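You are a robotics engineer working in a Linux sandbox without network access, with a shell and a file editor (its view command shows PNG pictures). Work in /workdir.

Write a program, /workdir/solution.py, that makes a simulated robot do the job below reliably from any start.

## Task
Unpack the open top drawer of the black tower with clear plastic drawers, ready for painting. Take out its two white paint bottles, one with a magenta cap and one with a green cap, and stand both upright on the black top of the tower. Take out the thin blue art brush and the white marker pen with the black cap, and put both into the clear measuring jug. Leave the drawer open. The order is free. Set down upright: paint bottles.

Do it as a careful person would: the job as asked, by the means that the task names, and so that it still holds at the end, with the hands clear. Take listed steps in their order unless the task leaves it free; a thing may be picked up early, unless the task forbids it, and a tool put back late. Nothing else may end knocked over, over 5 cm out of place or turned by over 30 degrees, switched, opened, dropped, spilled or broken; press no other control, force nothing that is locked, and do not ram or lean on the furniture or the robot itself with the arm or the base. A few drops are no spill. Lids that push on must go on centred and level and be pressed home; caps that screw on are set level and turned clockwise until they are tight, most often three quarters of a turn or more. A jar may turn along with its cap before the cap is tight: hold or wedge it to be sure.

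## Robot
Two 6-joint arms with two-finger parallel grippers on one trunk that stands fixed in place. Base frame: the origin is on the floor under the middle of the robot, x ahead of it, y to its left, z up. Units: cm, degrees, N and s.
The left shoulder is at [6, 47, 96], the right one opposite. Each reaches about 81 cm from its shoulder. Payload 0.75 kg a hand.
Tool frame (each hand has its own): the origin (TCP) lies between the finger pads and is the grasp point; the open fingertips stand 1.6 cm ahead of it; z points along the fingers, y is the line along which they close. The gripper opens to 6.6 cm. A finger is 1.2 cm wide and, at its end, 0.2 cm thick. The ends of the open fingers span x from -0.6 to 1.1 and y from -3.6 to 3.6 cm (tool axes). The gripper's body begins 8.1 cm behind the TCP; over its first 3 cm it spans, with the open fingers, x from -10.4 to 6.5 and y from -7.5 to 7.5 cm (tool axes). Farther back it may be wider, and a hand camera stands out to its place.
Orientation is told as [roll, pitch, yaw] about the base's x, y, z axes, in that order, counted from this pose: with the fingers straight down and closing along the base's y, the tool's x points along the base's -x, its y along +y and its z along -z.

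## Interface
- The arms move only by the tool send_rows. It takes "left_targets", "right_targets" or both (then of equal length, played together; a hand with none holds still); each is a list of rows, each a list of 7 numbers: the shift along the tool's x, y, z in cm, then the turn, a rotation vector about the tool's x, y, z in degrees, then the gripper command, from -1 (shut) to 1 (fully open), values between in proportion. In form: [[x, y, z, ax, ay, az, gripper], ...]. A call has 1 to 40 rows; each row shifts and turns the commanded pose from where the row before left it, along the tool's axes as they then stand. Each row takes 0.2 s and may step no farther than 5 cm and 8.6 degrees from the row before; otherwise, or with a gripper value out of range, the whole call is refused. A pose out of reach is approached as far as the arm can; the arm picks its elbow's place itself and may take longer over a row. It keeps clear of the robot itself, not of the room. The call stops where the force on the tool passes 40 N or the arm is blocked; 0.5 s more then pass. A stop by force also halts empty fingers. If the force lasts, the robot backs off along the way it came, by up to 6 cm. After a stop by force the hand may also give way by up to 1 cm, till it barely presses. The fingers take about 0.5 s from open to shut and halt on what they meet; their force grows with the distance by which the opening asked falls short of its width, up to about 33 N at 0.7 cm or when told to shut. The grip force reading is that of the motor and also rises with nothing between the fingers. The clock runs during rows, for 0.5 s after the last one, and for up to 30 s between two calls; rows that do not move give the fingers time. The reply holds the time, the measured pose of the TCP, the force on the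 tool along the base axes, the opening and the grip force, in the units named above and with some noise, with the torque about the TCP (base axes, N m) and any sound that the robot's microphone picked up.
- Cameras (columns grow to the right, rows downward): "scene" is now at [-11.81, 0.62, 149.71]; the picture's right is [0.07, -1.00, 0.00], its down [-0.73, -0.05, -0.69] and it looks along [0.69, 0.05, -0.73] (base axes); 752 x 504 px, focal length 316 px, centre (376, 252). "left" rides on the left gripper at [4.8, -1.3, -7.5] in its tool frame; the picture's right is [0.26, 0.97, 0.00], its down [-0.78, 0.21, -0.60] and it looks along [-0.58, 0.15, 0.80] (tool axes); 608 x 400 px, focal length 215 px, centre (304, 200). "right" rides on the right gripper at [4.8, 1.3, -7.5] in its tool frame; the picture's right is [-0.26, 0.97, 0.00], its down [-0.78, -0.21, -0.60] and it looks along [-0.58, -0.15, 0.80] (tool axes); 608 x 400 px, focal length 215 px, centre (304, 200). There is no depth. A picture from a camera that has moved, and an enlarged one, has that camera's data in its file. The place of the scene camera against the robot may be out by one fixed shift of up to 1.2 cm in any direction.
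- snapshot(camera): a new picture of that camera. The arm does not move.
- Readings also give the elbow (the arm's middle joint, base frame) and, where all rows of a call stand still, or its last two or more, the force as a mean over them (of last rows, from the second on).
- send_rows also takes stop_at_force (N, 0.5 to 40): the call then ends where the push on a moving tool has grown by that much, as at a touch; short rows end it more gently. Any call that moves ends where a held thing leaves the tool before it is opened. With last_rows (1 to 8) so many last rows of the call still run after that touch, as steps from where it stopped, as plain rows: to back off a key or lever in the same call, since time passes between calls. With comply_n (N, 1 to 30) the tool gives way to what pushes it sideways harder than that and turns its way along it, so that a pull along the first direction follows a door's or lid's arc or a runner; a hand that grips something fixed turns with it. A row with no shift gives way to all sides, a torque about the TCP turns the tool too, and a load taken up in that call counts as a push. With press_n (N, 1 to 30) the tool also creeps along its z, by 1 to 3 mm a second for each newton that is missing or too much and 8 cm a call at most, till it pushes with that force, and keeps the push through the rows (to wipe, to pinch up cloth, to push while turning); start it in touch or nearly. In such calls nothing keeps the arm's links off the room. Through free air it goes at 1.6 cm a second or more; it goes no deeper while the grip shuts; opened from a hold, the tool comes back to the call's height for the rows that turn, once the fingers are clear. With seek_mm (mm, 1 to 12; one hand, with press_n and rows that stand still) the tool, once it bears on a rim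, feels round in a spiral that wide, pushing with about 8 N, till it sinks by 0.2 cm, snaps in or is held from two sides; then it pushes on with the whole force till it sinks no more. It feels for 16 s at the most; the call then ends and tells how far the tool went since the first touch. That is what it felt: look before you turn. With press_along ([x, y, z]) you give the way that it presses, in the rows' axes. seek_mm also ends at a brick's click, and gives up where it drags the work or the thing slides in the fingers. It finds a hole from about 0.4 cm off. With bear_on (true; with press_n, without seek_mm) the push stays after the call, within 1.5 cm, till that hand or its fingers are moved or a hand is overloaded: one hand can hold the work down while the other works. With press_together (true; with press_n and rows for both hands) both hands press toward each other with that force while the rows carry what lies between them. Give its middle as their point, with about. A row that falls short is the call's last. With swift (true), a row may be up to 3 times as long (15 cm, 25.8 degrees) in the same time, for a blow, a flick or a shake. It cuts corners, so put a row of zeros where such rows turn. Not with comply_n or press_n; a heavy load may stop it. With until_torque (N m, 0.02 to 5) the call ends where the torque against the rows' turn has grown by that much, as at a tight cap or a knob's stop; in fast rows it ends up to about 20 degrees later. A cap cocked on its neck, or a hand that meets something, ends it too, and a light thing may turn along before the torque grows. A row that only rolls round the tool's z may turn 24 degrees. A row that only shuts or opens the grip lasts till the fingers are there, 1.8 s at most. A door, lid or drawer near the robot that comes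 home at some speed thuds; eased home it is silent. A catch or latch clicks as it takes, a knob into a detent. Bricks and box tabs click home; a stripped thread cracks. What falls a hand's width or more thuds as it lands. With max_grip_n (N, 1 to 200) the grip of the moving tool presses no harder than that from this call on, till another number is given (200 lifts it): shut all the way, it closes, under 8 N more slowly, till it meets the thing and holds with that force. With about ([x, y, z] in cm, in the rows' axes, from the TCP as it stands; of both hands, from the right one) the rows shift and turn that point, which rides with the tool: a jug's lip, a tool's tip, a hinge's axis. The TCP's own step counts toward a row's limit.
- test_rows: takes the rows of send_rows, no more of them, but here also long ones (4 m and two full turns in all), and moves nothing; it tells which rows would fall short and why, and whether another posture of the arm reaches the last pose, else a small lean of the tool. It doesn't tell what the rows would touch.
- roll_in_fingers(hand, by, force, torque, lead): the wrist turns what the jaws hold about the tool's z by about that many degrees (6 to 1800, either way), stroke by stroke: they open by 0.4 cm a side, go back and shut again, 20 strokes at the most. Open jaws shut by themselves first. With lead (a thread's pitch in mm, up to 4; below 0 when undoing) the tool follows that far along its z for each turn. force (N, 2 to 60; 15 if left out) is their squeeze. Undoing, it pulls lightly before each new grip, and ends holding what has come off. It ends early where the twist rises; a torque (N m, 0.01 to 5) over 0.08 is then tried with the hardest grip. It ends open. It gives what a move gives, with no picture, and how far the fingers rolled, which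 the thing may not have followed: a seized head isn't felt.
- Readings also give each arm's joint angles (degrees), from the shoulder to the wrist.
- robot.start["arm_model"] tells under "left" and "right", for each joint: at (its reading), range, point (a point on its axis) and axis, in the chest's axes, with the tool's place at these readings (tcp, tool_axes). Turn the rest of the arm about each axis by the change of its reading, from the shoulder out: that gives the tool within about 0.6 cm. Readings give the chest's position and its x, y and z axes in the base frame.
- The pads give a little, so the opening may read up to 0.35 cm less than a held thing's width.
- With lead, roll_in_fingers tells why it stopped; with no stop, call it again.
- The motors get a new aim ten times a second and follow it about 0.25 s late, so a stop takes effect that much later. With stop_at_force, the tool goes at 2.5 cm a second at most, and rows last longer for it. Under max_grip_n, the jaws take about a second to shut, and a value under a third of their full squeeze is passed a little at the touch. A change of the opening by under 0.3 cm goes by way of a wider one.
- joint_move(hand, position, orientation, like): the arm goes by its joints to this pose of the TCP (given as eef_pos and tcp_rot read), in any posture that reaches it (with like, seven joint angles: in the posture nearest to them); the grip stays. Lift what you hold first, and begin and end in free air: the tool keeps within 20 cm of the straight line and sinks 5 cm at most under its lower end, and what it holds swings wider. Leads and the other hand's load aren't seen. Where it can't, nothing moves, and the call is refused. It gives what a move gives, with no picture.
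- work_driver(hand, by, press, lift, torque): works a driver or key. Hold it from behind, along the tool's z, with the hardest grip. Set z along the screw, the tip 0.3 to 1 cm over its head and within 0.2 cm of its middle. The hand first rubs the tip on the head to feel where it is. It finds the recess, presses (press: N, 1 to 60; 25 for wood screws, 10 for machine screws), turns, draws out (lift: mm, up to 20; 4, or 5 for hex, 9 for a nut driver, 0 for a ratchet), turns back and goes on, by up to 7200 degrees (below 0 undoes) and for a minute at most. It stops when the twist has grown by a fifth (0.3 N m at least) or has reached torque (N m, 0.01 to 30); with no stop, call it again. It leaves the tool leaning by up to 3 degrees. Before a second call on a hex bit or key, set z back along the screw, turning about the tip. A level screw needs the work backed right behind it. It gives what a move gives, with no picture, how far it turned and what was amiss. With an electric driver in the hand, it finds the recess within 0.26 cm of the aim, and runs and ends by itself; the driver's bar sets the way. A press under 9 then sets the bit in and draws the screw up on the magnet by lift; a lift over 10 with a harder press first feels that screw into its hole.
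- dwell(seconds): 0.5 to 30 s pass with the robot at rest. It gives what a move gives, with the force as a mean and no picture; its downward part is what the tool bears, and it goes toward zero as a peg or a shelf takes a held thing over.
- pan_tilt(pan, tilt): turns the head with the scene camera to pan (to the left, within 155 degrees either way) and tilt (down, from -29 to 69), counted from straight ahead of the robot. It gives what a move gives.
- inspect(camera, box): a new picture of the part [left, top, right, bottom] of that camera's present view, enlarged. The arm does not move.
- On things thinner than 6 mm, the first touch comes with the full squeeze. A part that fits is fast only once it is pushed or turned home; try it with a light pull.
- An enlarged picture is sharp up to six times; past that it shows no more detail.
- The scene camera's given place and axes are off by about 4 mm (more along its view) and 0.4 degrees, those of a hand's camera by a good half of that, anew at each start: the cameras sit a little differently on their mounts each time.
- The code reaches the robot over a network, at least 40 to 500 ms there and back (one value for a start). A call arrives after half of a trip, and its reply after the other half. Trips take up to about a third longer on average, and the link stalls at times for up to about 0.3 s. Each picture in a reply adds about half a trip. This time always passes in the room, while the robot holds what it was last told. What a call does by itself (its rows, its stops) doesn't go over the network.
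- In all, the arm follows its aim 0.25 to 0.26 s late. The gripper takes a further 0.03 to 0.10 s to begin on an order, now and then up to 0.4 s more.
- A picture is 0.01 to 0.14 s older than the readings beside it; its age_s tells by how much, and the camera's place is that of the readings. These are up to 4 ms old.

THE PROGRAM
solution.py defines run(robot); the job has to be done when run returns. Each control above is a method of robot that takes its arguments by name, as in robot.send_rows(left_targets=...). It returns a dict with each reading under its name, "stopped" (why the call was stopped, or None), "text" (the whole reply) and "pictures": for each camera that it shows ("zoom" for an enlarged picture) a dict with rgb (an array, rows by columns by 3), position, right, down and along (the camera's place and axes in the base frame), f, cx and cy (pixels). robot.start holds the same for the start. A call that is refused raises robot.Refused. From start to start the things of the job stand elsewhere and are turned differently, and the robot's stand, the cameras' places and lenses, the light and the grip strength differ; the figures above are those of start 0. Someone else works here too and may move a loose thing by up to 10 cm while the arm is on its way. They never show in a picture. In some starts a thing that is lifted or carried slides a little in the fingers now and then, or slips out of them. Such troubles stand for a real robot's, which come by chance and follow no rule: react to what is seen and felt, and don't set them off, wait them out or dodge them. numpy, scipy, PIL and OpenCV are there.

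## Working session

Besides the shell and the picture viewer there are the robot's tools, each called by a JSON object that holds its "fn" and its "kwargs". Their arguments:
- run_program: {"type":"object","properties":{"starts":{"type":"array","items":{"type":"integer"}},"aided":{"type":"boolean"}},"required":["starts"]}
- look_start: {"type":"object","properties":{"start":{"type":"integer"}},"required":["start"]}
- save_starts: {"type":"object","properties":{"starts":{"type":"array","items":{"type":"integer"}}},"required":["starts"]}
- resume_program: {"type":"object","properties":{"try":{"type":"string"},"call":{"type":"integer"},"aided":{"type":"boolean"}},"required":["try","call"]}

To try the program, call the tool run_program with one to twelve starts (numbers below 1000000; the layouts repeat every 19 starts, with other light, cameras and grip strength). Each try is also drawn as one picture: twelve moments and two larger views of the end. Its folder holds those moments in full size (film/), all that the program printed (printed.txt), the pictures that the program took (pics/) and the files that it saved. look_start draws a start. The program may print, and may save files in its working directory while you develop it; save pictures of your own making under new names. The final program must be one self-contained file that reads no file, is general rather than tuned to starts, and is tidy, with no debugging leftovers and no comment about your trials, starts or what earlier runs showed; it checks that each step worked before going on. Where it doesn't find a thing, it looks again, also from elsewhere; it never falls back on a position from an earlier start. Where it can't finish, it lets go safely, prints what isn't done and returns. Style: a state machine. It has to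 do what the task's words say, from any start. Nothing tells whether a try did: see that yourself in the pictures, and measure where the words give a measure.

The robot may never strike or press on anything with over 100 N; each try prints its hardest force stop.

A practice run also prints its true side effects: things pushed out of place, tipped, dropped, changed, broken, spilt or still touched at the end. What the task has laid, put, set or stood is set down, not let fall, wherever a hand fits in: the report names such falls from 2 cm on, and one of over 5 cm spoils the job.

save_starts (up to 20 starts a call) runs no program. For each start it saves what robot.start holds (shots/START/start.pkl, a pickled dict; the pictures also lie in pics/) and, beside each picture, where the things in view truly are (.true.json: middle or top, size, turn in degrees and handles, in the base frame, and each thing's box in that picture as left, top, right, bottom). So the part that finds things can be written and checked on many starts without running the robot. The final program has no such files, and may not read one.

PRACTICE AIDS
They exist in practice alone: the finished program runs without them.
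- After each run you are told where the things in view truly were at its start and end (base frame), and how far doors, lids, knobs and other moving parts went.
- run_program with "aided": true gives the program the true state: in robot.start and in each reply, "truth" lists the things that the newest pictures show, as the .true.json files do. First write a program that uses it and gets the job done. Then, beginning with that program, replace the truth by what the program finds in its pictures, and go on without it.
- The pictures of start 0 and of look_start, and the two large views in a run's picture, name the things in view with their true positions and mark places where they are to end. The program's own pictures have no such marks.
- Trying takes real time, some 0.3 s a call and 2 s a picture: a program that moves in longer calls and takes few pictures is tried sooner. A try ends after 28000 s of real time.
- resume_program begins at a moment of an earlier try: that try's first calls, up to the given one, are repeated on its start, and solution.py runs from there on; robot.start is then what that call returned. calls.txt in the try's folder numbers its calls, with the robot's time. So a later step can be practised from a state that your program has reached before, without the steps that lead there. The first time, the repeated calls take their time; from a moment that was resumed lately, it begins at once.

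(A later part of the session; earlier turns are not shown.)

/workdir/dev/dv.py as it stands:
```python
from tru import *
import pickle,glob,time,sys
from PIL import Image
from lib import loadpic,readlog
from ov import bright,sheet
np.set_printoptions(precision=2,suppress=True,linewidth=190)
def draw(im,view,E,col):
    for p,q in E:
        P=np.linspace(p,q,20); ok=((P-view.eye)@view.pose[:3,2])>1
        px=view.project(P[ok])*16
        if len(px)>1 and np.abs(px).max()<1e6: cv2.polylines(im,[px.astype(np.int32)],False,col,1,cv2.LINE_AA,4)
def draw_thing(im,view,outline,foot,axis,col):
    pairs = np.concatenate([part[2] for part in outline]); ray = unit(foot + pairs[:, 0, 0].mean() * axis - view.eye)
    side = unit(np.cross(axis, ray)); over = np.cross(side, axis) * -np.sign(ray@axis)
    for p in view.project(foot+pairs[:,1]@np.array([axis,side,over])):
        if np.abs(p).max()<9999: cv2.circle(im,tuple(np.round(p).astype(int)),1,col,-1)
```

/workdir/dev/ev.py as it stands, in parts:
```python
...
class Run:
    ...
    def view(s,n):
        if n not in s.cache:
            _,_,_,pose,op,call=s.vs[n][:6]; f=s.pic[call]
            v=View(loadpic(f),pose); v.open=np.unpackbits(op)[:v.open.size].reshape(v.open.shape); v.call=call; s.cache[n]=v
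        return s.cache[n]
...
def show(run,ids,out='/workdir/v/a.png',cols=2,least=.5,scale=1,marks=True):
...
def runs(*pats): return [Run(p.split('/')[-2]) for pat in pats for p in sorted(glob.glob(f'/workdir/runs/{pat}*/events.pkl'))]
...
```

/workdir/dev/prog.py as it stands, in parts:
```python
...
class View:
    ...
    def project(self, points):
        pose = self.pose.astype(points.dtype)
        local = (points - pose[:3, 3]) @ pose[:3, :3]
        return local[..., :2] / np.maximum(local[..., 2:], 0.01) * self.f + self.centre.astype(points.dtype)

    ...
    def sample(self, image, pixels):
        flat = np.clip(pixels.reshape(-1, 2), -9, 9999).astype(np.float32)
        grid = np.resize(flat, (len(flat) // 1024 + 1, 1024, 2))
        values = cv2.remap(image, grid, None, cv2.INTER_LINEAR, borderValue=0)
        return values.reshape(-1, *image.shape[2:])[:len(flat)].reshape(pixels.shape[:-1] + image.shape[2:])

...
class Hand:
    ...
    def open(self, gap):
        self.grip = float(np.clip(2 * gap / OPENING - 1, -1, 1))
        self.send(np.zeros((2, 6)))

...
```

```bash
cd /workdir/dev; sed -n 112,140p ../src/b_plan.py; cat wrap.py; cat t_front.py; cat ev.py; ls ../runs | tail -30
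```

```text
def plan_path(world, start, goal, gap, held=None, size=900):
    """Joint readings from start to goal that keep clear of everything, or None."""
    arm = world.arm
    load = None if held is None else thing_balls(held.kind, held.foot, held.axis)

    def clearance(q):
        return world.clearance(q, gap, load, held and held.kind)

    def toll(q):
        cost = 1 + 4 * risk(clearance(q)) + strain(q) + 3 * np.maximum(14 - q[..., 4], 0)
        if held is not None:
            tool = arm.tool(q)
            middle = apply(tool, held.middle())
            beside = np.minimum(world.in_drawer(middle), np.maximum(world.on_top(middle), middle[..., 0] - 22))
            cost += 0.4 * np.clip(beside + 6, 0, 12) + 0.1 * np.maximum(middle[..., 2] - 98, 0)
            if held.kind.bottle:
                cost += 25 * (1 - tool[..., 2, :3] @ held.axis)
        return cost

    def cost(paths):
        tolls = toll(paths)
        return (norm(np.diff(paths, axis=-2) * JOINT_LEVER) * (tolls[..., 1:] + tolls[..., :-1]) / 2).sum(-1)

    n = 5 * size
    base = start + np.clip(RNG.uniform(-0.6, 1.6, (n, 1)), 0, 1) * (goal - start)
    noise = (RNG.normal(size=(n, 6)) * [6, 6, 8, 16, 16, 16] + [2, 0, 16, 0, 0, 0]) * RNG.uniform(0.05, 1.2, (n, 1))
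    nodes = arm.solve(shift(noise[:, :3]) @ arm.tool(base) @ twist(noise * [0, 0, 0, 1, 1, 1]))
    nodes = nodes[np.isfinite(nodes[:, 0])]
    nodes = np.vstack([start, goal, nodes[clearance(nodes) > 0.5][:size]])
"""Development wrapper: logs calls, states, detections and views."""
import os; os.environ['OMP_NUM_THREADS']='1'
import pickle,time,functools,numpy as np,prog
from lib import Rec
np.set_printoptions(precision=2,suppress=True,linewidth=200)
def go(robot,entry=None):
    robot=Rec(robot); out=open('trace.txt','w'); ev=open('events.pkl','wb'); views=[]
    def say(*a): print(f'[{robot._n}]',*a,file=out,flush=True)
    def event(*a): pickle.dump((robot._n,)+a,ev); ev.flush()
    J=prog.Job; job=J(robot); prog.print=lambda *a:(print(*a),say('PRINT',*a))
    def vid(v):
        v=getattr(v,'orig',v)
        if not hasattr(v,'n'):
            v.n=len(views); views.append(1); event('view',v.n,v.pose,np.packbits(v.open),getattr(v,'call',None))
        return v.n
    oi=prog.View.__init__
    def init(s,*a): oi(s,*a); s.call=robot._n; s.orig=s
    prog.View.__init__=init
    def state(name):
        f=getattr(J,name)
        @functools.wraps(f)
        def g(s):
            t=time.process_time(); say('==',name,s.kind and s.kind.name)
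            try: return f(s)
            finally:
                if s.world:
                    event('state',name,s.kind and s.kind.name,{k.name:(t.foot,t.axis) for k,t in s.world.things.items()},s.world.jug,s.world.handles,s.held and (s.held.foot,s.held.axis),s.hand.tool,s.arm.errors,s.arm.base)
                    say('   end',name,'tcp',s.hand.tool[:3,3],'q',s.hand.q,'gap',s.hand.gap,'front',s.world.front,'cpu %.1f'%(time.process_time()-t),*(['held',s.held.foot,s.held.axis] if s.held else []))
        setattr(J,name,g)
    for n in [n for n in 'locate learn_arm survey approach take_aim take carry check_load set_down lay_down release recover give_up finish withdraw'.split() if hasattr(J,n)]: state(n)
    def finder(name):
        f=getattr(prog,name)
        def g(*a,**k):
            r=f(*a,**k); vs=([x for x in a if isinstance(x,list) and x and isinstance(x[0],prog.View)]+[[a[-1]]])[0]
            k0=a[0]; nm=getattr(getattr(k0,'kind',k0),'name',None) or ([k.name for k,o in prog.OUTLINES.items() if o is k0]+['cup' if k0 is prog.CUP_OUTLINE else 'jug'])[0]
            ids=[vid(v) for v in vs]; gr=[x for x in a if isinstance(x,float)]
            if not(name=='find_upright' and nm=='jug'):
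                say('  ',name,nm[:7],*gr,ids,'%.2f'%r[0],*r[1:]); event('find',name,nm,ids,r,gr)
            return r
        setattr(prog,name,g)
    for n in 'find_upright find_lying find_near find_held find_in_jug find_jug'.split(): finder(n)
    oc=prog.calibrate
    def cal(arm,view,q,*a):
        b=arm.tool(q); r=oc(arm,view,q,*a); say('   calibrate %.1f'%r[0],prog.untwist(prog.inv(b)@arm.tool(q))); return r
    prog.calibrate=cal
    for n in ('best_grasp','best_put','best_detour'):
        def mk(n,f):
            def g(s,*a): r=f(s,*a); say('  ',n,r[0],'cost %.1f'%r[-1]); return r
            return g
        setattr(prog.Choice,n,mk(n,getattr(prog.Choice,n)))
    of=prog.Hand.follow
    def fol(s,path):
        try: of(s,path)
        finally: event('follow',path[0],path[-1],s.q,s.lead,job.held is not None and job.kind.bottle,len(path))
    prog.Hand.follow=fol
    ot=prog.Hand.touch_down
    def td(s,*a):
        z=s.tool[2,3]; r=ot(s,*a); say('   touch',r,'from %.2f to %.2f'%(z,s.tool[2,3]),'tips %.2f'%prog.apply(s.tool,np.array([[x,y*(s.gap/2+.2),1.6] for x in(-.2,.5) for y in (-1,1)]))[:,2].min(),*(['foot',prog.apply(s.tool,job.held.foot)] if job.held else [])); return r
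    prog.Hand.touch_down=td
    job.run()
from ev import *
np.set_printoptions(precision=2,suppress=True,linewidth=220)
OFF=np.arange(-5,5.01,.05)
def prof(view,front=47.2):
    t=np.linspace(0,1,60)[:,None]; w=DRAWER_HALF-1
    E=[((0,-w,z),(0,w,z)) for z in (RIM_Z,FLOOR_Z-.3)]+[((0,y,FLOOR_Z+1),(0,y,RIM_Z-1)) for y in (-DRAWER_HALF,DRAWER_HALF)]
    P=np.array([np.array(a)*(1-t)+np.array(b)*t for a,b in E])[:,:,None]+vec(front+OFF,0,0)
    px=view.project(P); c=view.sample(view.log,px); seen=view.sample(view.open,px).all(-1)
    return c,seen
def show(R,ns):
    ims=[]
    for n in ns:
        c,seen=prof(R.view(n)); im=(np.exp(c)-12).clip(0,255)*np.where(seen,1,.4)[...,None,None]; im=np.vstack(list(im)).astype(np.uint8); ims.append(cv2.resize(im,None,fx=1.6,fy=1.2))
    return ims
if __name__=='__main__':
    ims=[]
    for r in ('021_start107','021_start39','021_start125'):
        R=Run(r); ns=[n for n in R.vs if R.view(n).rgb.shape[1]>700 and n>0]; ims+=show(R,[ns[0],ns[-1]])
    sheet(ims,6,'/workdir/v/a.png')
from dv import *
import os
NAMES={k.name:k for k in KINDS}
class Run:
    def __init__(s,run):
        if not os.path.isdir(f'/workdir/runs/{run}'): run=os.path.basename(glob.glob(f'/workdir/runs/{run}*')[0])
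        s.run=run; s.start=int(run.split('start')[1].split('_')[0]); s.ev=[]; f=open(f'/workdir/runs/{run}/events.pkl','rb')
        while True:
            try: s.ev.append(pickle.load(f))
            except EOFError: break
        s.log=readlog(run); s.B=base_of(s.start); s.vs={e[2]:e for e in s.ev if e[1]=='view'}; s.cache={}
        s.pic=dict(zip([l[0] for l in s.log if l[1] in('inspect','snapshot')],sorted([f for f in glob.glob(f'/workdir/runs/{run}/pics/*.png') if '/000_' not in f],key=lambda f:int(os.path.basename(f).split('_')[0]))))
    def view(s,n):
        if n not in s.cache:
            _,_,_,pose,op,call=s.vs[n][:6]; f=s.pic[call]
            v=View(loadpic(f),pose); v.open=np.unpackbits(op)[:v.open.size].reshape(v.open.shape); v.call=call; s.cache[n]=v
        return s.cache[n]
    def raw(s,call):
        "latest truth entries up to call, in the tower frame"
        out={}
        for n,_,_,r in s.log:
            if n>call: break
            for t in r.get('truth') or []: out[t['name']]=(n,t)
        return out
    def truth(s,call): return from_truth([t for n,t in s.raw(call).values()],s.B)
def show(run,ids,out='/workdir/v/a.png',cols=2,least=.5,scale=1,marks=True):
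    R=Run(run); ims=[]
    for n in ids:
        v=R.view(n); im=bright(v.rgb,.8)
        if marks: im[v.open==0]=im[v.open==0]*.7+np.array([0,0,40])
        for e in R.ev:
            if marks and e[1]=='find' and n in e[4] and e[5][0]>least and e[5][1] is not None:
                if e[3] in('jug','cup'): draw_thing(im,v,JUG_OUTLINE if e[3]=='jug' else CUP_OUTLINE,e[5][1],UP,(255,0,0))
                else: draw_thing(im,v,OUTLINES[NAMES[e[3]]],e[5][1],e[5][2],(0,255,255) if e[2]=='find_lying' else (255,255,0))
        cv2.putText(im,f'{n} c{v.call}',(4,16),0,.5,(255,255,255)); ims.append(cv2.resize(im,None,fx=scale,fy=scale,interpolation=cv2.INTER_AREA if scale<1 else cv2.INTER_CUBIC))
    sheet(ims,cols,out)
def truth_at(R,call):
    "things (any pose), jug, cups as last seen up to this call"
    T={};jug=None;cups=[]
    for n,_,_,r in R.log:
        if n>call: break
        L=r.get('truth') or []; C={}
        for t in L:
            if 'centre' in t: C.setdefault(t['name'],[]).append((apply(R.B,np.array(t['centre'],float)),t))
        for name,l in C.items():
            c,t=l[0]; d=R.B[:3,:3]@polar(1,t.get('yaw',0))
            if 'paint bottle' in name:
                k=MAGENTA if 'magenta' in name else GREEN; lids=[x for x,_ in C.get('lid',[]) if abs(norm(x-c)-6.9)<.4]
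                a=UP if t['tilt']<2 or not lids else unit(lids[0]-c); T[k]=Thing(k,c-7.4*a,a); T[k].sure=t['tilt']<2 or bool(lids); T[k].n=n
            elif name=='marker pen':
                cap=C.get('marker cap'); a=unit(cap[0][0]-c) if cap else np.cross(UP,d); T[MARKER]=Thing(MARKER,c-5.95*a,a); T[MARKER].sure=bool(cap) or abs(t['tilt']-90)<3; T[MARKER].n=n
            elif 'brush' in name: 
                lo,hi=t['foot_top_z']; el=0 if hi-lo<1.3 else np.arcsin(min((hi-lo-.15)/22.5,1)); a=d*np.cos(el)+UP*np.sin(el)
                T[BRUSH]=Thing(BRUSH,c-11.25*a,a); T[BRUSH].sure=el==0; T[BRUSH].n=n; T[BRUSH].other=Thing(BRUSH,c-11.25*a*[1,1,-1],a*[1,1,-1])
            elif 'jug' in name: jug=(np.r_[(c-1.5*d)[:2],88.],np.degrees(np.arctan2(d[1],d[0]))%360)
            elif 'cup' in name and len(l)>=len(cups): cups=[np.r_[x[:2],88.] for x,_ in l]
    return T,jug,cups
def runs(*pats): return [Run(p.split('/')[-2]) for pat in pats for p in sorted(glob.glob(f'/workdir/runs/{pat}*/events.pkl'))]
if __name__=='__main__':
    show(sys.argv[1],[int(x) for x in sys.argv[2].split(',')],marks='raw' not in sys.argv,cols=3 if '3' in sys.argv[3:] else 2)
015_start45
016_start45
017_start26
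017_start30
017_start36
017_start39
017_start42
017_start46
017_start49
017_start50
017_start51
017_start55
017_start58
017_start68
018_start100
018_start101
019_start51
020_start49
021_start106
021_start107
021_start108
021_start112
021_start125
021_start39
021_start49
021_start51
021_start77
021_start87
021_start89
021_start96
```

```bash
cd /workdir/dev; cat t_drawer.py t_takes.py ed.py tru.py; cat ../runs/021_start107/trace.txt | head -150
```

```text
"when the drawer moved: between which calls, with the states in between"
from ev import *
np.set_printoptions(precision=1,suppress=True,linewidth=170)
for R in runs(*sys.argv[1:]):
    last=(0,28.0); st=[(e[0],e[2],e[3]) for e in R.ev if e[1]=='state']; out=[]
    for n,_,_,r in R.log:
        for t in r.get('truth') or []:
            if t['name']=="tower's top drawer" and 'now' in t:
                if abs(t['now']-last[1])>.07:
                    names=[]; p=0
                    for m,a,b in st:
                        if m>last[0] and p<n: names.append(a+(':'+b[:3] if b and a=='take' else ''))
                        p=m
                    out.append('%+.2f calls %d-%d %s'%(t['now']-last[1],last[0],n,' '.join(names)))
                last=(n,t['now'])
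    print(R.run); [print('   ',o) for o in out]
from ev import *
np.set_printoptions(precision=2,suppress=True,linewidth=220)
for R in runs(*sys.argv[2:]):
    h='right' if R.start%19==1 else 'left'; K=BRUSH if sys.argv[1]=='b' else MARKER
    sts=[e for e in R.ev if e[1]=='state']
    for a,b in zip(sts,sts[1:]):
        if b[2]=='take' and b[3]==K.name:
            arm=Arm(h,b[10]); arm.errors=b[9]
            L=[(n,k,r) for n,name,k,r in R.log if a[0]<n<=b[0] and name=='send_rows']
            i=[i for i,(n,k,r) in enumerate(L) if np.array(k[h+'_targets'])[-1,6]==-1]
            if not i: continue
            n,k,r=L[i[0]]; n0,_,r0=L[i[0]-1]; T=truth_at(R,n0)[0].get(K)
            if T is None: continue
            t=arm.tool(arm.joints(r0)); M=T.moved(inv(t)); s=-(M.foot-[.15,0,1.2])@M.axis
            t1=arm.tool(arm.joints(r))
            print(R.run,'L%d'%(R.start%19),n,'w %.2f'%r[h+'_grip_width'],'MISS' if r[h+'_grip_width']<.2 else '    ','s %.1f'%s,'at',M.at(s),'axis',M.axis,'up',t[2,:3],'tcp',t[:3,3],'rise %.2f'%(t1[2,3]-t[2,3]),'g0 %.1f'%r0[h+'_grip_width'])
def sub(f,a,b,n=1):
    s=open('/workdir/src/'+f).read(); assert a in s,(f,a); open('/workdir/src/'+f,'w').write(s.replace(a,b) if n==0 else s.replace(a,b,n))
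def between(f,a,b,new):
    s=open('/workdir/src/'+f).read(); i=s.index(a); j=s.index(b,i) if b else len(s); open('/workdir/src/'+f,'w').write(s[:i]+new+s[j:])
import json,numpy as np
from prog import *
def base_of(start):
    o,a=((55,-48.3,0),90) if start%19==1 else ((66,-2.3,0),135)
    return inv(shift(o)@turn(Z,a))
def from_truth(L,B):
    out={};jug=None
    for t in L:
        if 'centre' not in t: continue
        c=apply(B,np.array(t['centre'],float)); d=B[:3,:3]@polar(1,t['yaw']); n=t['name']
        if 'bottle' in n and t['tilt']<30:
            k=MAGENTA if 'magenta' in n else GREEN; out[k]=Thing(k,c-7.4*UP,UP)
        elif 'brush' in n: out[BRUSH]=Thing(BRUSH,c-11.25*d-0.05*UP,d)
        elif 'marker' in n:
            d=np.cross(UP,d); out[MARKER]=Thing(MARKER,c-5.95*d,d)
        elif 'jug' in n: jug=(np.r_[(c-1.5*d)[:2],88.],np.degrees(np.arctan2(d[1],d[0])))
    return out,jug
def layout(s):
    L=sum([json.load(open(f'/workdir/shots/{s%19}/pics/000_{c}.true.json'))['things'] for c in ('scene','left','right')],[])
    return from_truth(L,base_of(s))
[0] == locate None
[1]    find_jug jug [0] 0.90 [ 7.97 -1.06 88.  ] [np.int64(84)]
[1]    find_upright cup 88.0 [0] 1.00 [-8.57  1.11 88.  ] [0. 0. 1.]
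[1]    find_upright cup 88.0 [0] 0.68 [-8.28 -9.56 88.  ] [0. 0. 1.]
[1]    find_upright cup 88.0 [0] 0.25 [-16.64 -16.34  88.  ] [0. 0. 1.]
[1]    end locate tcp [ 44.56   9.37 121.5 ] q [-48.9   2.   56.9  -0.  121.6 -48.8] gap 6.59 front 47.2 cpu 10.3
[1] == learn_arm None
[3]    calibrate 27.0 [ 0.3  -0.6   0.62  0.55  0.93  2.4 ]
[5]    calibrate 21.2 [-0.48  0.04  0.04 -0.16 -1.05 -0.21]
[8]    calibrate 22.9 [-0.4  -0.4  -0.07 -0.29  0.41 -0.51]
[8]    end learn_arm tcp [ 41.56  16.79 127.12] q [-82.3  -8.3  71.1  45.7  89.8 151.9] gap 6.59 front 47.2 cpu 4.5
[8] == survey None
[10]    calibrate 26.8 [-0.04  0.05 -0.02  0.24 -0.11  0.26]
[11]    find_jug jug [1, 2] 0.86 [ 8.17 -0.99 88.  ] [np.int64(80)]
[11]    find_upright cup 88.0 [1, 2] 0.92 [-8.68  1.03 88.  ] [0. 0. 1.]
[11]    find_upright cup 88.0 [1, 2] 0.61 [-8.48 -9.75 88.  ] [0. 0. 1.]
[11]    find_upright cup 88.0 [1, 2] 0.34 [ 0.28  6.   88.  ] [0. 0. 1.]
[11]    find_lying magenta 66.5 [1, 2] 0.62 [25.8 13.6 69.1] [-0.57 -0.82  0.  ]
[11]    find_upright magenta 66.5 [1, 2] 0.93 [23.34 10.1  66.5 ] [0. 0. 1.]
[11]    find_lying green p 66.5 [1, 2] 0.51 [33.29  3.25 69.1 ] [-0.46 -0.89  0.  ]
[11]    find_upright green p 66.5 [1, 2] 0.85 [ 25.24 -11.86  66.5 ] [0. 0. 1.]
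[11]    find_lying marker  66.5 [1, 2] 0.88 [38.51 -0.19 67.45] [-0.03  1.    0.  ]
[11]    find_lying art bru 66.5 [1, 2] 0.78 [19.2   5.17 66.95] [-0.13 -0.99  0.  ]
[11]    end survey tcp [ 41.62   5.47 111.1 ] q [-42.7  -3.4  83.7   1.7  94.1   1.7] gap 6.59 front 47.2 cpu 5.3
[11] == approach magenta paint bottle
[11]    best_grasp [ 0.   14.3  71.    0.02  0.18  3.1   0.77] cost 1.7
[13]    end approach tcp [27.14  7.7  85.62] q [ -29.3   30.8  119.9 -119.6   52.7  -28.6] gap 6.2 front 47.2 cpu 2.8
[13] == take_aim magenta paint bottle
[14]    calibrate 17.0 [ 0.23  0.08  0.07 -0.11  0.11 -0.14]
[14]    find_near magenta [3] 0.89 [23.53  9.94 66.36] [0. 0. 1.]
[14]    end take_aim tcp [27.07  7.85 85.81] q [ -29.3   30.8  119.9 -119.6   52.7  -28.6] gap 6.2 front 47.2 cpu 0.4
[14] == take magenta paint bottle
[18]    end take tcp [23.65 10.23 82.98] q [ -34.1   37.8  112.  -122.7   49.3  -29.4] gap 2.83 front 47.2 cpu 0.1 held [-13.57   0.     4.56] [ 0.95  0.   -0.33]
[18] == carry magenta paint bottle
[18]    best_put [  0.82  -0.82 -23.22  -0.02  -0.45   0.92] cost 1.6
[19]    end carry tcp [ 23.63  -4.03 105.54] q [-15.9  17.   92.1 -76.5  54.2 -84. ] gap 2.83 front 47.2 cpu 1.9 held [-13.57   0.     4.56] [ 0.95  0.   -0.33]
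[19] == check_load magenta paint bottle
[20]    calibrate 6.2 [ 0.   -0.05  0.01  0.26  0.09 -0.01]
[21]    find_held magenta [4, 5] 0.60 [23.64 -4.17 91.5 ] [-0.01  0.01  1.  ]
[21]    find_jug jug [4, 5] 0.77 [ 8.09 -0.94 88.  ] [np.int64(84)]
[21]    end check_load tcp [ 23.59  -4.07 105.54] q [-15.9  17.   92.1 -76.5  54.2 -84. ] gap 2.83 front 47.2 cpu 0.8 held [-13.11  -0.12   5.01] [ 0.94  0.   -0.35]
[21] == carry magenta paint bottle
[21]    best_put [  0.82  -0.82 -21.79  -0.93   0.19   3.  ] cost 1.4
[22]    end carry tcp [ 13.22 -13.12 105.39] q [ -19.    31.9   68.9  -66.6   30.2 -108. ] gap 2.83 front 47.2 cpu 1.2 held [-13.11  -0.12   5.01] [ 0.94  0.   -0.35]
[22] == check_load magenta paint bottle
[23]    calibrate 11.0 [-0.05  0.05  0.16  0.47  1.39  0.03]
[24]    find_held magenta [6, 7] 0.63 [ 13.38 -12.76  91.33] [-0.02 -0.01  1.  ]
[24]    find_jug jug [6, 7] 0.75 [ 8.   -1.04 88.  ] [np.int64(80), np.int64(180)]
[24]    end check_load tcp [ 13.09 -13.06 105.28] q [ -19.    31.9   68.9  -66.6   30.2 -108. ] gap 2.83 front 47.2 cpu 1.2 held [-13.26   0.15   4.36] [ 0.95 -0.   -0.31]
[24] == set_down magenta paint bottle
[30]    touch True from 104.66 to 102.04 tips 101.36 foot [ 13.5  -12.64  88.08]
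[33]    end set_down tcp [ 18.73 -13.25 105.75] q [-15.6  21.8  85.1 -78.8  31.5 -92.5] gap 5.41 front 47.2 cpu 0.1
[33] == survey magenta paint bottle
[36]    calibrate 28.5 [-0.03 -0.03 -0.06 -0.17 -0.51 -0.01]
[37]    find_jug jug [8, 9] 0.84 [ 8.17 -0.98 88.  ] [np.int64(86)]
[37]    find_lying magenta 66.5 [8, 9] 0.32 [32.12  2.57 69.1 ] [-0.37 -0.93  0.  ]
[37]    find_upright magenta 66.5 [8, 9] 0.30 [30.85 -0.4  66.5 ] [0. 0. 1.]
[37]    find_lying magenta 88.0 [8, 9] 0.62 [  6.05 -24.06  90.6 ] [0.6 0.8 0. ]
[37]    find_upright magenta 88.0 [8, 9] 1.00 [ 13.83 -12.87  88.  ] [0. 0. 1.]
[37]    find_lying green p 66.5 [8, 9] 0.72 [ 29.35 -10.01  69.1 ] [-0.92 -0.39  0.  ]
[37]    find_upright green p 66.5 [8, 9] 0.92 [ 25.28 -11.78  66.5 ] [0. 0. 1.]
[37]    find_lying marker  66.5 [8, 9] 0.90 [38.56 -0.19 67.45] [-0.04  1.    0.  ]
[37]    find_lying art bru 66.5 [8, 9] 0.74 [19.1   4.35 66.95] [-0.13 -0.99  0.  ]
[37]    end survey tcp [ 44.66  -0.74 108.82] q [-25.5 -12.3  98.6  -8.4  82.5  26.8] gap 6.58 front 47.2 cpu 4.6
[37] == approach green paint bottle
[37]    best_grasp [ 0.   14.3  79.    0.38 -0.3   3.16 -0.67] cost 1.4
[39]    end approach tcp [28.15 -7.74 84.33] q [-46.2  38.8 113.4 115.1  62.7  24.6] gap 6.27 front 47.2 cpu 2.2
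[39] == take_aim green paint bottle
[40]    calibrate 16.4 [ 0.11 -0.13  0.01  0.17 -0.41  0.6 ]
[40]    find_near green p [10] 0.94 [ 25.2  -11.74  66.61] [0. 0. 1.]
[40]    end take_aim tcp [28.24 -7.84 84.43] q [-46.2  38.8 113.4 115.1  62.7  24.6] gap 6.27 front 47.2 cpu 0.3
[40] == take green paint bottle
[45]    end take tcp [ 25.35 -11.88  83.74] q [-40.4  43.  105.7 119.3  58.9  25.8] gap 2.7 front 47.2 cpu 0.1 held [-14.11  -0.     2.57] [ 0.98  0.   -0.19]
[45] == carry green paint bottle
[45]    best_put [ 0.84  0.84 29.29 -0.73  0.37  0.46] cost 1.3
[46]    end carry tcp [ 23.72   3.05 105.74] q [-60.5  20.9  92.5  86.6  67.4  67.9] gap 2.7 front 47.2 cpu 1.8 held [-14.11  -0.     2.57] [ 0.98  0.   -0.19]
[46] == check_load green paint bottle
[47]    calibrate 7.9 [-0.05 -0.1   0.01  0.22 -0.13  0.01]
[48]    find_held green p [11, 12] 0.51 [23.76  2.96 91.4 ] [0.01 0.03 1.  ]
[48]    find_jug jug [11, 12] 0.58 [ 8.11 -0.88 88.  ] [np.int64(80)]
[48]    find_upright magenta 88.0 [11, 12] 0.68 [ 13.7  -12.71  88.  ] [0. 0. 1.]
[48]    end check_load tcp [ 23.8    2.99 105.7 ] q [-60.5  20.9  92.5  86.6  67.4  67.9] gap 2.7 front 47.2 cpu 1.2 held [-14.05   0.21   2.63] [ 0.98 -0.01 -0.21]
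[48] == carry green paint bottle
[48]    best_put [ 0.84  0.84 30.62 -0.19  0.33  2.11] cost 1.2
[49]    end carry tcp [ 13.04  13.26 106.11] q [-61.7  28.9  77.7  89.5  39.7  78. ] gap 2.7 front 47.2 cpu 1.3 held [-14.05   0.21   2.63] [ 0.98 -0.01 -0.21]
[49] == check_load green paint bottle
[50]    calibrate 10.1 [-0.05 -0.13  0.03 -0.01  0.12 -0.18]
[51]    find_held green p [13, 14] 0.56 [13.38 13.31 91.68] [-0.02  0.    1.  ]
[51]    find_jug jug [13, 14] 0.28 [ 8.76  0.21 88.  ] [np.int64(176)]
[51]    find_upright magenta 88.0 [13, 14] 0.85 [ 13.57 -13.02  88.  ] [0. 0. 1.]
[51]    end check_load tcp [ 13.08  13.13 106.06] q [-61.7  28.9  77.7  89.5  39.7  78. ] gap 2.7 front 47.2 cpu 1.2 held [-14.15   0.2    2.56] [ 0.98  0.   -0.19]
[51] == set_down green paint bottle
[57]    touch True from 105.03 to 102.34 tips 101.87 foot [14.1  13.2  87.96]
[60]    end set_down tcp [ 19.25  15.36 105.5 ] q [-67.   20.1  93.6  96.1  45.3  67.1] gap 5.31 front 47.2 cpu 0.1
[60] == survey green paint bottle
[63]    calibrate 24.2 [ 0.    0.12  0.01 -0.38 -0.23 -0.35]
[64]    find_jug jug [15, 16] 0.65 [ 7.82 -1.23 88.  ] [np.int64(86)]
[64]    find_lying magenta 66.5 [15, 16] 0.22 [31.82 11.81 69.1 ] [1.   0.01 0.  ]
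[64]    find_upright magenta 66.5 [15, 16] 0.22 [10.2   7.62 66.5 ] [0. 0. 1.]
[64]    find_lying magenta 88.0 [15, 16] 0.63 [  6.02 -24.08  90.6 ] [0.6 0.8 0. ]
[64]    find_upright magenta 88.0 [15, 16] 1.00 [ 13.59 -12.99  88.  ] [0. 0. 1.]
[64]    find_lying green p 66.5 [15, 16] 0.22 [33.03  3.74 69.1 ] [0.96 0.27 0.  ]
[64]    find_upright green p 66.5 [15, 16] 0.38 [ 9.79  7.59 66.5 ] [0. 0. 1.]
[64]    find_lying green p 88.0 [15, 16] 0.62 [ 4.17  4.43 90.6 ] [0.79 0.62 0.  ]
[64]    find_upright green p 88.0 [15, 16] 0.98 [14.25 12.89 88.  ] [0. 0. 1.]
[64]    find_lying marker  66.5 [15, 16] 0.88 [38.5  -0.12 67.45] [-0.02  1.    0.  ]
[64]    find_lying art bru 66.5 [15, 16] 0.77 [19.06  3.84 66.95] [-0.13 -0.99  0.  ]
[64]    end survey tcp [ 42.16   1.69 109.86] q [-33.6  -6.   89.3  -3.4  88.5  13.4] gap 6.61 front 47.2 cpu 5.7
[64] == approach marker pen
[64]    best_grasp [ 0.   11.4  67.    0.86 -0.43  3.4  -0.33] cost 18.4
[64]    best_detour [ 0.    8.13 88.97  0.    0.38  3.4  -0.79] cost 19.0
[66]    end approach tcp [37.92 -0.5  74.01] q [-23.9  43.4  93.1 -21.1  63.8 118. ] gap 5.28 front 47.2 cpu 16.1
[66] == take_aim marker pen
[67]    calibrate 11.2 [-0.03 -0.26  0.01  0.83 -0.61  0.12]
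[67]    find_near marker  [17] 0.81 [38.44  0.08 67.7 ] [-0.02  1.    0.  ]
[67]    end take_aim tcp [38.17 -0.46 74.06] q [-23.9  43.4  93.1 -21.1  63.8 118. ] gap 5.28 front 47.2 cpu 0.4
[67] == take marker pen
[73]    touch True from 69.84 to 68.80 tips 66.64
[77]    touch True from 68.69 to 68.57 tips 66.65
[79]    end take tcp [38.48  1.39 71.58] q [-26.2  44.7  96.6 -22.9  57.  118.7] gap 1.68 front 47.2 cpu 0.1 held [1.5  0.   0.22] [-0.92 -0.    0.39]
[79] == carry marker pen
[79]    best_put [ 0.29  0.33 11.85 -0.25 -0.15  3.  ] cost 17.6
[80]    end carry tcp [23.7  -0.49 95.18] q [-36.8  26.8  73.9   0.8  61.1 135.7] gap 1.68 front 47.2 cpu 2.1 held [1.5  0.   0.22] [-0.92 -0.    0.39]
[80] == check_load marker pen
[81]    calibrate 16.7 [-0.02  0.06 -0.1  -0.2   0.14  0.01]
[82]    find_held marker  [18, 19] 0.68 [22.44 -1.66 95.29] [ 0.42  0.67 -0.6 ]
[82]    find_jug jug [18, 19] 0.56 [ 8.15 -1.02 88.  ] [np.int64(82)]
[82]    find_upright green p 88.0 [18, 19] 0.86 [14.19 12.91 88.  ] [0. 0. 1.]
[82]    find_upright magenta 88.0 [18, 19] 0.49 [ 13.5 -13.1  88. ] [0. 0. 1.]
[82]    end check_load tcp [23.7  -0.44 95.29] q [-36.8  26.8  73.9   0.8  61.1 135.7] gap 1.68 front 47.2 cpu 1.5 held [1.69 0.14 0.47] [-0.92  0.01  0.4 ]
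[82] == carry marker pen
[82]    best_put [ 0.29 -0.18 10.18 -0.27 -0.    3.  ] cost 17.1
[83]    end carry tcp [ 12.72  -3.69 117.82] q [-39.4  24.5  56.5  25.   33.7 144.3] gap 1.68 front 47.2 cpu 1.2 held [1.69 0.14 0.47] [-0.92  0.01  0.4 ]
[83] == check_load marker pen
[84]    calibrate 6.4 [ 0.08  0.15 -0.03 -0.21  0.66 -0.59]
[85]    find_held marker  [20, 21] 0.62 [ 11.51  -4.02 118.99] [-0.05  0.12 -0.99]
[85]    find_jug jug [20, 21] 0.55 [ 8.18 -1.   88.  ] [np.int64(182), np.int64(266), np.int64(86)]
[85]    find_upright green p 88.0 [20, 21] 0.86 [14.16 12.9  88.  ] [0. 0. 1.]
[85]    find_upright magenta 88.0 [20, 21] 0.44 [ 14.17 -12.31  88.  ] [0. 0. 1.]
[85]    end check_load tcp [ 12.67  -3.57 117.93] q [-39.4  24.5  56.5  25.   33.7 144.3] gap 1.68 front 47.2 cpu 1.6 held [1.43 0.17 0.78] [-0.94  0.02  0.35]
[85] == carry marker pen
[85]    best_put [ 0.23  0.42 12.12 -0.28 -0.17  2.9 ] cost 15.1
[86]    end carry tcp [  7.99  -0.56 107.46] q [-41.2  38.3  47.1  16.1  38.2 156.6] gap 1.68 front 47.2 cpu 1.1 held [1.43 0.17 0.78] [-0.94  0.02  0.35]
[86] == check_load marker pen
[87]    calibrate 5.0 [-0.21 -0.12  0.01  0.21 -0.64  0.39]
[88]    find_held marker  [22, 23] 0.53 [  6.48  -0.99 108.02] [ 0.18  0.1  -0.98]
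[88]    find_jug jug [22, 23] 0.45 [ 7.88 -1.24 88.  ] [np.int64(160), np.int64(180), np.int64(204)]
[88]    find_upright green p 88.0 [22, 23] 0.85 [14.36 13.05 88.  ] [0. 0. 1.]
[88]    find_upright magenta 88.0 [22, 23] 0.33 [ 14.25 -11.62  88.  ] [0. 0. 1.]
[88]    end check_load tcp [  8.12  -0.64 107.27] q [-41.2  38.3  47.1  16.1  38.2 156.6] gap 1.68 front 47.2 cpu 1.8 held [1.52 0.17 1.02] [-0.94  0.02  0.35]
```

```bash
cd /workdir/dev; cat > t_front2.py <<'E'
from ev import *
np.set_printoptions(precision=2,suppress=True,linewidth=220)
def strips(view,front,offsets):
    t=np.linspace(-1,1,60); w=DRAWER_HALF
    lines=[vec(front,(w-1)*t,z) for z in (RIM_Z,FLOOR_Z-.3)]+[vec(front,y,(RIM_Z+FLOOR_Z)/2+9*t) for y in (-w,w)]
    px=view.project(np.array(lines)[:,:,None]+vec(offsets,0,0))
    return np.gradient(view.sample(view.log,px),axis=2),view.sample(view.open,px).all(-1)
def drift(first,view,front,W=1.2):
    k=int(W/.05); offs=np.arange(-k-80,k+81)*.05
    a,sa=strips(first,front,offs[80:-80]); b,sb=strips(view,front,offs)
    seen=(sa&sb)[...,None,None]
    a=(a*seen).sum(1); b=(b*seen).sum(1)
    sc=np.array([(a*b[:,i:i+2*k+1]).sum()/np.sqrt((a*a).sum()*(b[:,i:i+2*k+1]**2).sum()+1e-9) for i in range(161)])
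    i=sc.argmax(); other=sc[np.abs(np.arange(161)-i)>14].max()
    return (i-80)*.05,sc[i],other,seen.mean((1,2,3))
if __name__=='__main__':
  for R in runs(*sys.argv[1:]):
    tr=[(n,t['now']) for n,_,_,r in R.log for t in r.get('truth') or [] if t['name']=="tower's top drawer" and 'now' in t]
    st=[e for e in R.ev if e[1]=='state' and e[2]=='survey']
    ns=[n for n in R.vs if R.view(n).rgb.shape[1]>700]
    first=R.view(ns[0]); out=[]
    for n in ns[1:]:
        v=R.view(n)
        if not any(e[0]==v.call for e in st): continue
        now=[x for m,x in tr if m<=v.call]; now=now[-1]-28 if now else 0
        d,s,o,f=drift(first,v,47.2); out.append('%+.2f/%+.2f(%.2f,%.2f)'%(d,now,s,o))
    print(R.run,*out)
E
python3 t_front2.py 021 017
```

```text
bash:  6610 Killed                     python3 t_front2.py 021 017
```

```bash
cd /workdir/dev; free -m; python3 - <<'E'
s=open('ev.py').read()
s=s.replace("def runs(*pats): return [Run(p.split('/')[-2]) for pat in pats for p in sorted(glob.glob(f'/workdir/runs/{pat}*/events.pkl'))]","def runs(*pats): return (Run(p.split('/')[-2]) for pat in pats for p in sorted(glob.glob(f'/workdir/runs/{pat}*/events.pkl')))")
open('ev.py','w').write(s)
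s=open('t_front2.py').read()
s=s.replace("ns=[n for n in R.vs if R.view(n).rgb.shape[1]>700]","ns=[0]+[n for n in R.vs if any(e[0]==R.vs[n][5] for e in st)]")
open('t_front2.py','w').write(s)
E
timeout 500 python3 t_front2.py 021 017
```

```text
               total        used        free      shared  buff/cache   available
Mem:            3987         236        3856          13          35        3750
Swap:              0           0           0
021_start106 +0.00/+0.00(0.98,0.24) +0.00/+0.00(0.98,0.24) +0.00/+0.00(0.98,0.24) +0.05/+0.04(0.99,0.25) -0.35/-0.34(0.91,0.26)
021_start107 +0.00/+0.00(0.99,0.27) +0.00/+0.00(0.99,0.26) +0.00/+0.00(0.99,0.26) +0.00/+0.01(0.99,0.26) -0.25/-0.23(0.96,0.26) -1.55/-1.55(0.90,0.19)
021_start108 +0.00/+0.00(0.99,0.12) +0.00/+0.00(0.99,0.11) +0.00/+0.00(0.98,0.11) +0.00/+0.00(0.98,0.11) -0.25/-0.23(0.96,0.19)
021_start112 +0.00/+0.00(0.98,0.28) +0.00/+0.00(0.98,0.28) +0.00/+0.00(0.98,0.28) +0.00/+0.01(0.98,0.28) -0.10/-0.11(0.95,0.30)
021_start125 +0.00/+0.00(0.99,0.29) +0.00/+0.00(0.98,0.29) +0.00/+0.00(0.99,0.29) +0.05/+0.03(0.99,0.28) -0.10/-0.11(0.97,0.29) -0.20/-0.23(0.94,0.30) -0.25/-0.27(0.94,0.31) -0.50/-0.49(0.95,0.30) -0.75/-0.77(0.93,0.22) -1.10/-1.09(0.90,0.16) -1.30/-1.31(0.89,0.20)
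021_start39 +0.00/+0.00(0.98,0.15) +0.00/+0.00(0.98,0.11) +0.00/+0.00(0.98,0.13) +0.20/+0.19(0.98,0.16) +0.20/+0.20(0.98,0.14) +0.25/+0.22(0.96,0.16)
021_start49 +0.00/+0.00(0.98,0.13) +0.00/+0.00(0.98,0.12) +0.00/+0.00(0.98,0.12) +0.05/+0.03(0.98,0.14) +0.05/+0.03(0.98,0.15) -0.15/-0.14(0.97,0.11)
021_start51 +0.00/+0.00(0.99,0.14) +0.00/+0.00(0.99,0.15) +0.00/+0.00(0.99,0.13) +0.05/+0.05(0.99,0.14) -0.30/-0.28(0.98,0.08)
021_start77 +0.00/+0.00(0.98,0.13) +0.00/+0.00(0.97,0.17) +0.00/+0.00(0.97,0.14) +0.10/+0.11(0.97,0.18) +0.15/+0.12(0.96,0.17) +0.20/+0.18(0.97,0.17)
021_start87 +0.00/+0.00(0.98,0.19) +0.00/+0.00(0.98,0.28) +0.00/+0.00(0.98,0.27) +0.00/+0.03(0.98,0.27) -0.20/-0.17(0.96,0.26)
021_start89 +0.00/+0.00(0.98,0.13) +0.00/+0.00(0.99,0.13) +0.00/+0.00(0.99,0.13) +0.00/+0.01(0.98,0.12) -0.25/-0.23(0.97,0.08)
021_start96 +0.00/+0.00(0.97,0.13) +0.00/+0.00(0.97,0.13) +0.00/+0.01(0.97,0.16) +0.00/+0.01(0.97,0.13) +0.05/+0.12(0.70,0.15) +0.05/+0.13(0.55,0.16) +0.15/+0.21(0.57,0.15) +0.20/+0.23(0.56,0.20)
017_start26 +0.00/+0.00(0.98,0.17) +0.00/+0.00(0.98,0.12) +0.00/+0.00(0.98,0.12) +0.00/-0.03(0.98,0.11) -0.15/-0.13(0.97,0.13) -0.15/-0.13(0.97,0.13) -0.15/-0.17(0.96,0.13)
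017_start30 +0.00/+0.00(0.98,0.16) +0.00/+0.00(0.98,0.16) +0.00/+0.00(0.98,0.16) +0.00/+0.00(0.98,0.15) -0.05/-0.04(0.98,0.16) -0.05/-0.04(0.98,0.15) -0.40/-0.37(0.97,0.16)
017_start36 +0.00/+0.00(0.99,0.15) +0.00/+0.00(0.98,0.15) +0.00/+0.00(0.99,0.16) -0.05/-0.04(0.98,0.13) -0.30/-0.29(0.95,0.14)
017_start39 +0.00/+0.00(0.98,0.13) +0.00/+0.00(0.98,0.13) +0.00/+0.01(0.98,0.16) +0.00/+0.01(0.98,0.12) +0.00/+0.01(0.98,0.13) +0.10/+0.09(0.97,0.14) +0.10/+0.11(0.98,0.11) +0.15/+0.14(0.97,0.15) +0.15/+0.14(0.97,0.14) +0.15/+0.14(0.97,0.15) +0.15/+0.14(0.97,0.14)
017_start42 +0.00/+0.00(0.98,0.24) +0.00/+0.00(0.97,0.25) +0.00/+0.00(0.97,0.24) +0.00/-0.02(0.97,0.24) -0.05/-0.05(0.97,0.22)
017_start46 +0.00/+0.00(0.98,0.26) +0.00/+0.00(0.98,0.26) +0.00/+0.00(0.98,0.26) +0.00/+0.00(0.98,0.26) +0.00/+0.00(0.98,0.26) +0.00/-0.01(0.98,0.27)
017_start49 +0.00/+0.00(0.98,0.13) +0.00/+0.00(0.98,0.12) +0.00/+0.00(0.98,0.12) +0.00/+0.00(0.98,0.12) -0.15/-0.15(0.97,0.11) -0.50/-0.51(0.95,0.18) -1.00/-0.99(0.92,0.16) -1.25/-1.26(0.86,0.17) -1.25/-1.26(0.86,0.16) -1.25/-1.26(0.86,0.18)
017_start50 +0.00/+0.00(0.99,0.30) +0.00/+0.00(0.99,0.30) +0.00/+0.00(0.99,0.29) -0.05/-0.07(0.98,0.30) -0.50/-0.47(0.92,0.16)
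017_start51 +0.00/+0.00(0.99,0.15) +0.00/+0.00(0.99,0.15) +0.00/+0.00(0.99,0.15) -0.10/-0.11(0.98,0.13) -0.60/-0.56(0.96,0.12) -0.60/-0.56(0.95,0.12) -0.95/-0.93(0.93,0.13)
017_start55 +0.00/+0.00(0.98,0.18) +0.00/+0.00(0.97,0.19) +0.00/+0.00(0.97,0.19) +0.00/+0.01(0.97,0.18) -0.15/-0.13(0.96,0.20)
017_start58 +0.00/+0.00(0.98,0.10) +0.00/+0.00(0.98,0.17) +0.00/+0.00(0.98,0.20) +0.10/+0.12(0.98,0.18) +0.20/+0.21(0.98,0.14) +0.25/+0.24(0.98,0.18)
017_start68 +0.00/+0.00(0.98,0.09) +0.00/+0.00(0.98,0.09) +0.00/+0.00(0.98,0.10) +0.00/-0.01(0.98,0.09) +0.00/-0.01(0.98,0.10) -0.10/-0.12(0.97,0.10)
```

```bash
cd /workdir/dev; python3 - <<'E'
import json
for t in json.load(open('/workdir/shots/0/pics/000_scene.true.json'))['things']:
    if 'drawer' in t['name'] or 'tower' in t['name']: print(t)
E
grep -n "survey\|calibrate" ../runs/021_start96/trace.txt | tail -30 | head -20; python3 - <<'E'
import sys; sys.path.insert(0,'/workdir/dev')
from ev import *
R=Run('021_start96'); st=[e for e in R.ev if e[1]=='state' and e[2]=='survey']
ns=[n for n in R.vs if any(e[0]==R.vs[n][5] for e in st)]; print(ns)
show('021_start96',[ns[3],ns[5],ns[0]-1,ns[1]-1],marks=False)
E
```

```text
{'name': 'plastic drawer tower top', 'top': [66.0, -2.3, 88.0], 'size': [37.8, 37.8], 'yaw': -135.0}
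104:[61]    calibrate 3.9 [-0.02  0.03 -0.   -0.21 -0.05  0.08]
113:[64]    calibrate 3.1 [-0.07 -0.11  0.03  0.3  -0.14  0.01]
121:[75] == survey green paint bottle
122:[78]    calibrate 20.2 [ 0.01  0.06 -0.    0.11 -0.08 -0.03]
134:[79]    end survey tcp [ 22.    22.71 123.14] q [ 32.6 -16.8  79.2   9.   88.2  89.8] gap 6.6 front 47.2 cpu 4.8
140:[82]    calibrate 11.8 [ 0.22  0.16  0.15 -0.08  0.33  0.13]
152:[104] == survey marker pen
153:[108]    calibrate 20.3 [-0.07  0.01 -0.07 -0.13 -0.26 -0.06]
167:[109]    end survey tcp [ 21.81  24.45 122.79] q [ 35.8 -21.4  84.5   6.   84.9  91.7] gap 6.6 front 47.2 cpu 7.1
172:[113]    calibrate 7.9 [ 0.11 -0.1   0.02  0.28  0.26  0.01]
182:[125] == survey marker pen
183:[126]    end survey tcp [30.01  8.06 71.03] q [  29.    56.1   69.9   16.3   63.9 -101. ] gap 0.0 front 47.2 cpu 1.0
184:[126] PRINT survey: stopped in row 1 (right hand): the held thing left the tool; the commanded pose is now the measured one
187:[126] == survey marker pen
188:[129]    calibrate 28.7 [-0.19  0.04  0.03  0.11  0.08  0.19]
202:[130]    end survey tcp [50.21 35.45 99.77] q [  95.    45.7   55.2  -65.7  106.  -159.3] gap 6.6 front 47.2 cpu 5.9
207:[133]    calibrate 7.1 [ 0.01  0.05  0.05  0.01  0.06 -0.42]
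218:[149]    calibrate 20.9 [-0.   -0.15 -0.17 -0.42  0.44 -0.29]
228:[152]    calibrate 6.0 [-0.13 -0.09 -0.06  0.25 -0.57 -0.04]
238:[155]    calibrate 9.0 [-0.05  0.02  0.01  0.12 -0.13  0.07]
[2, 9, 12, 19, 22, 25, 34, 43]
```

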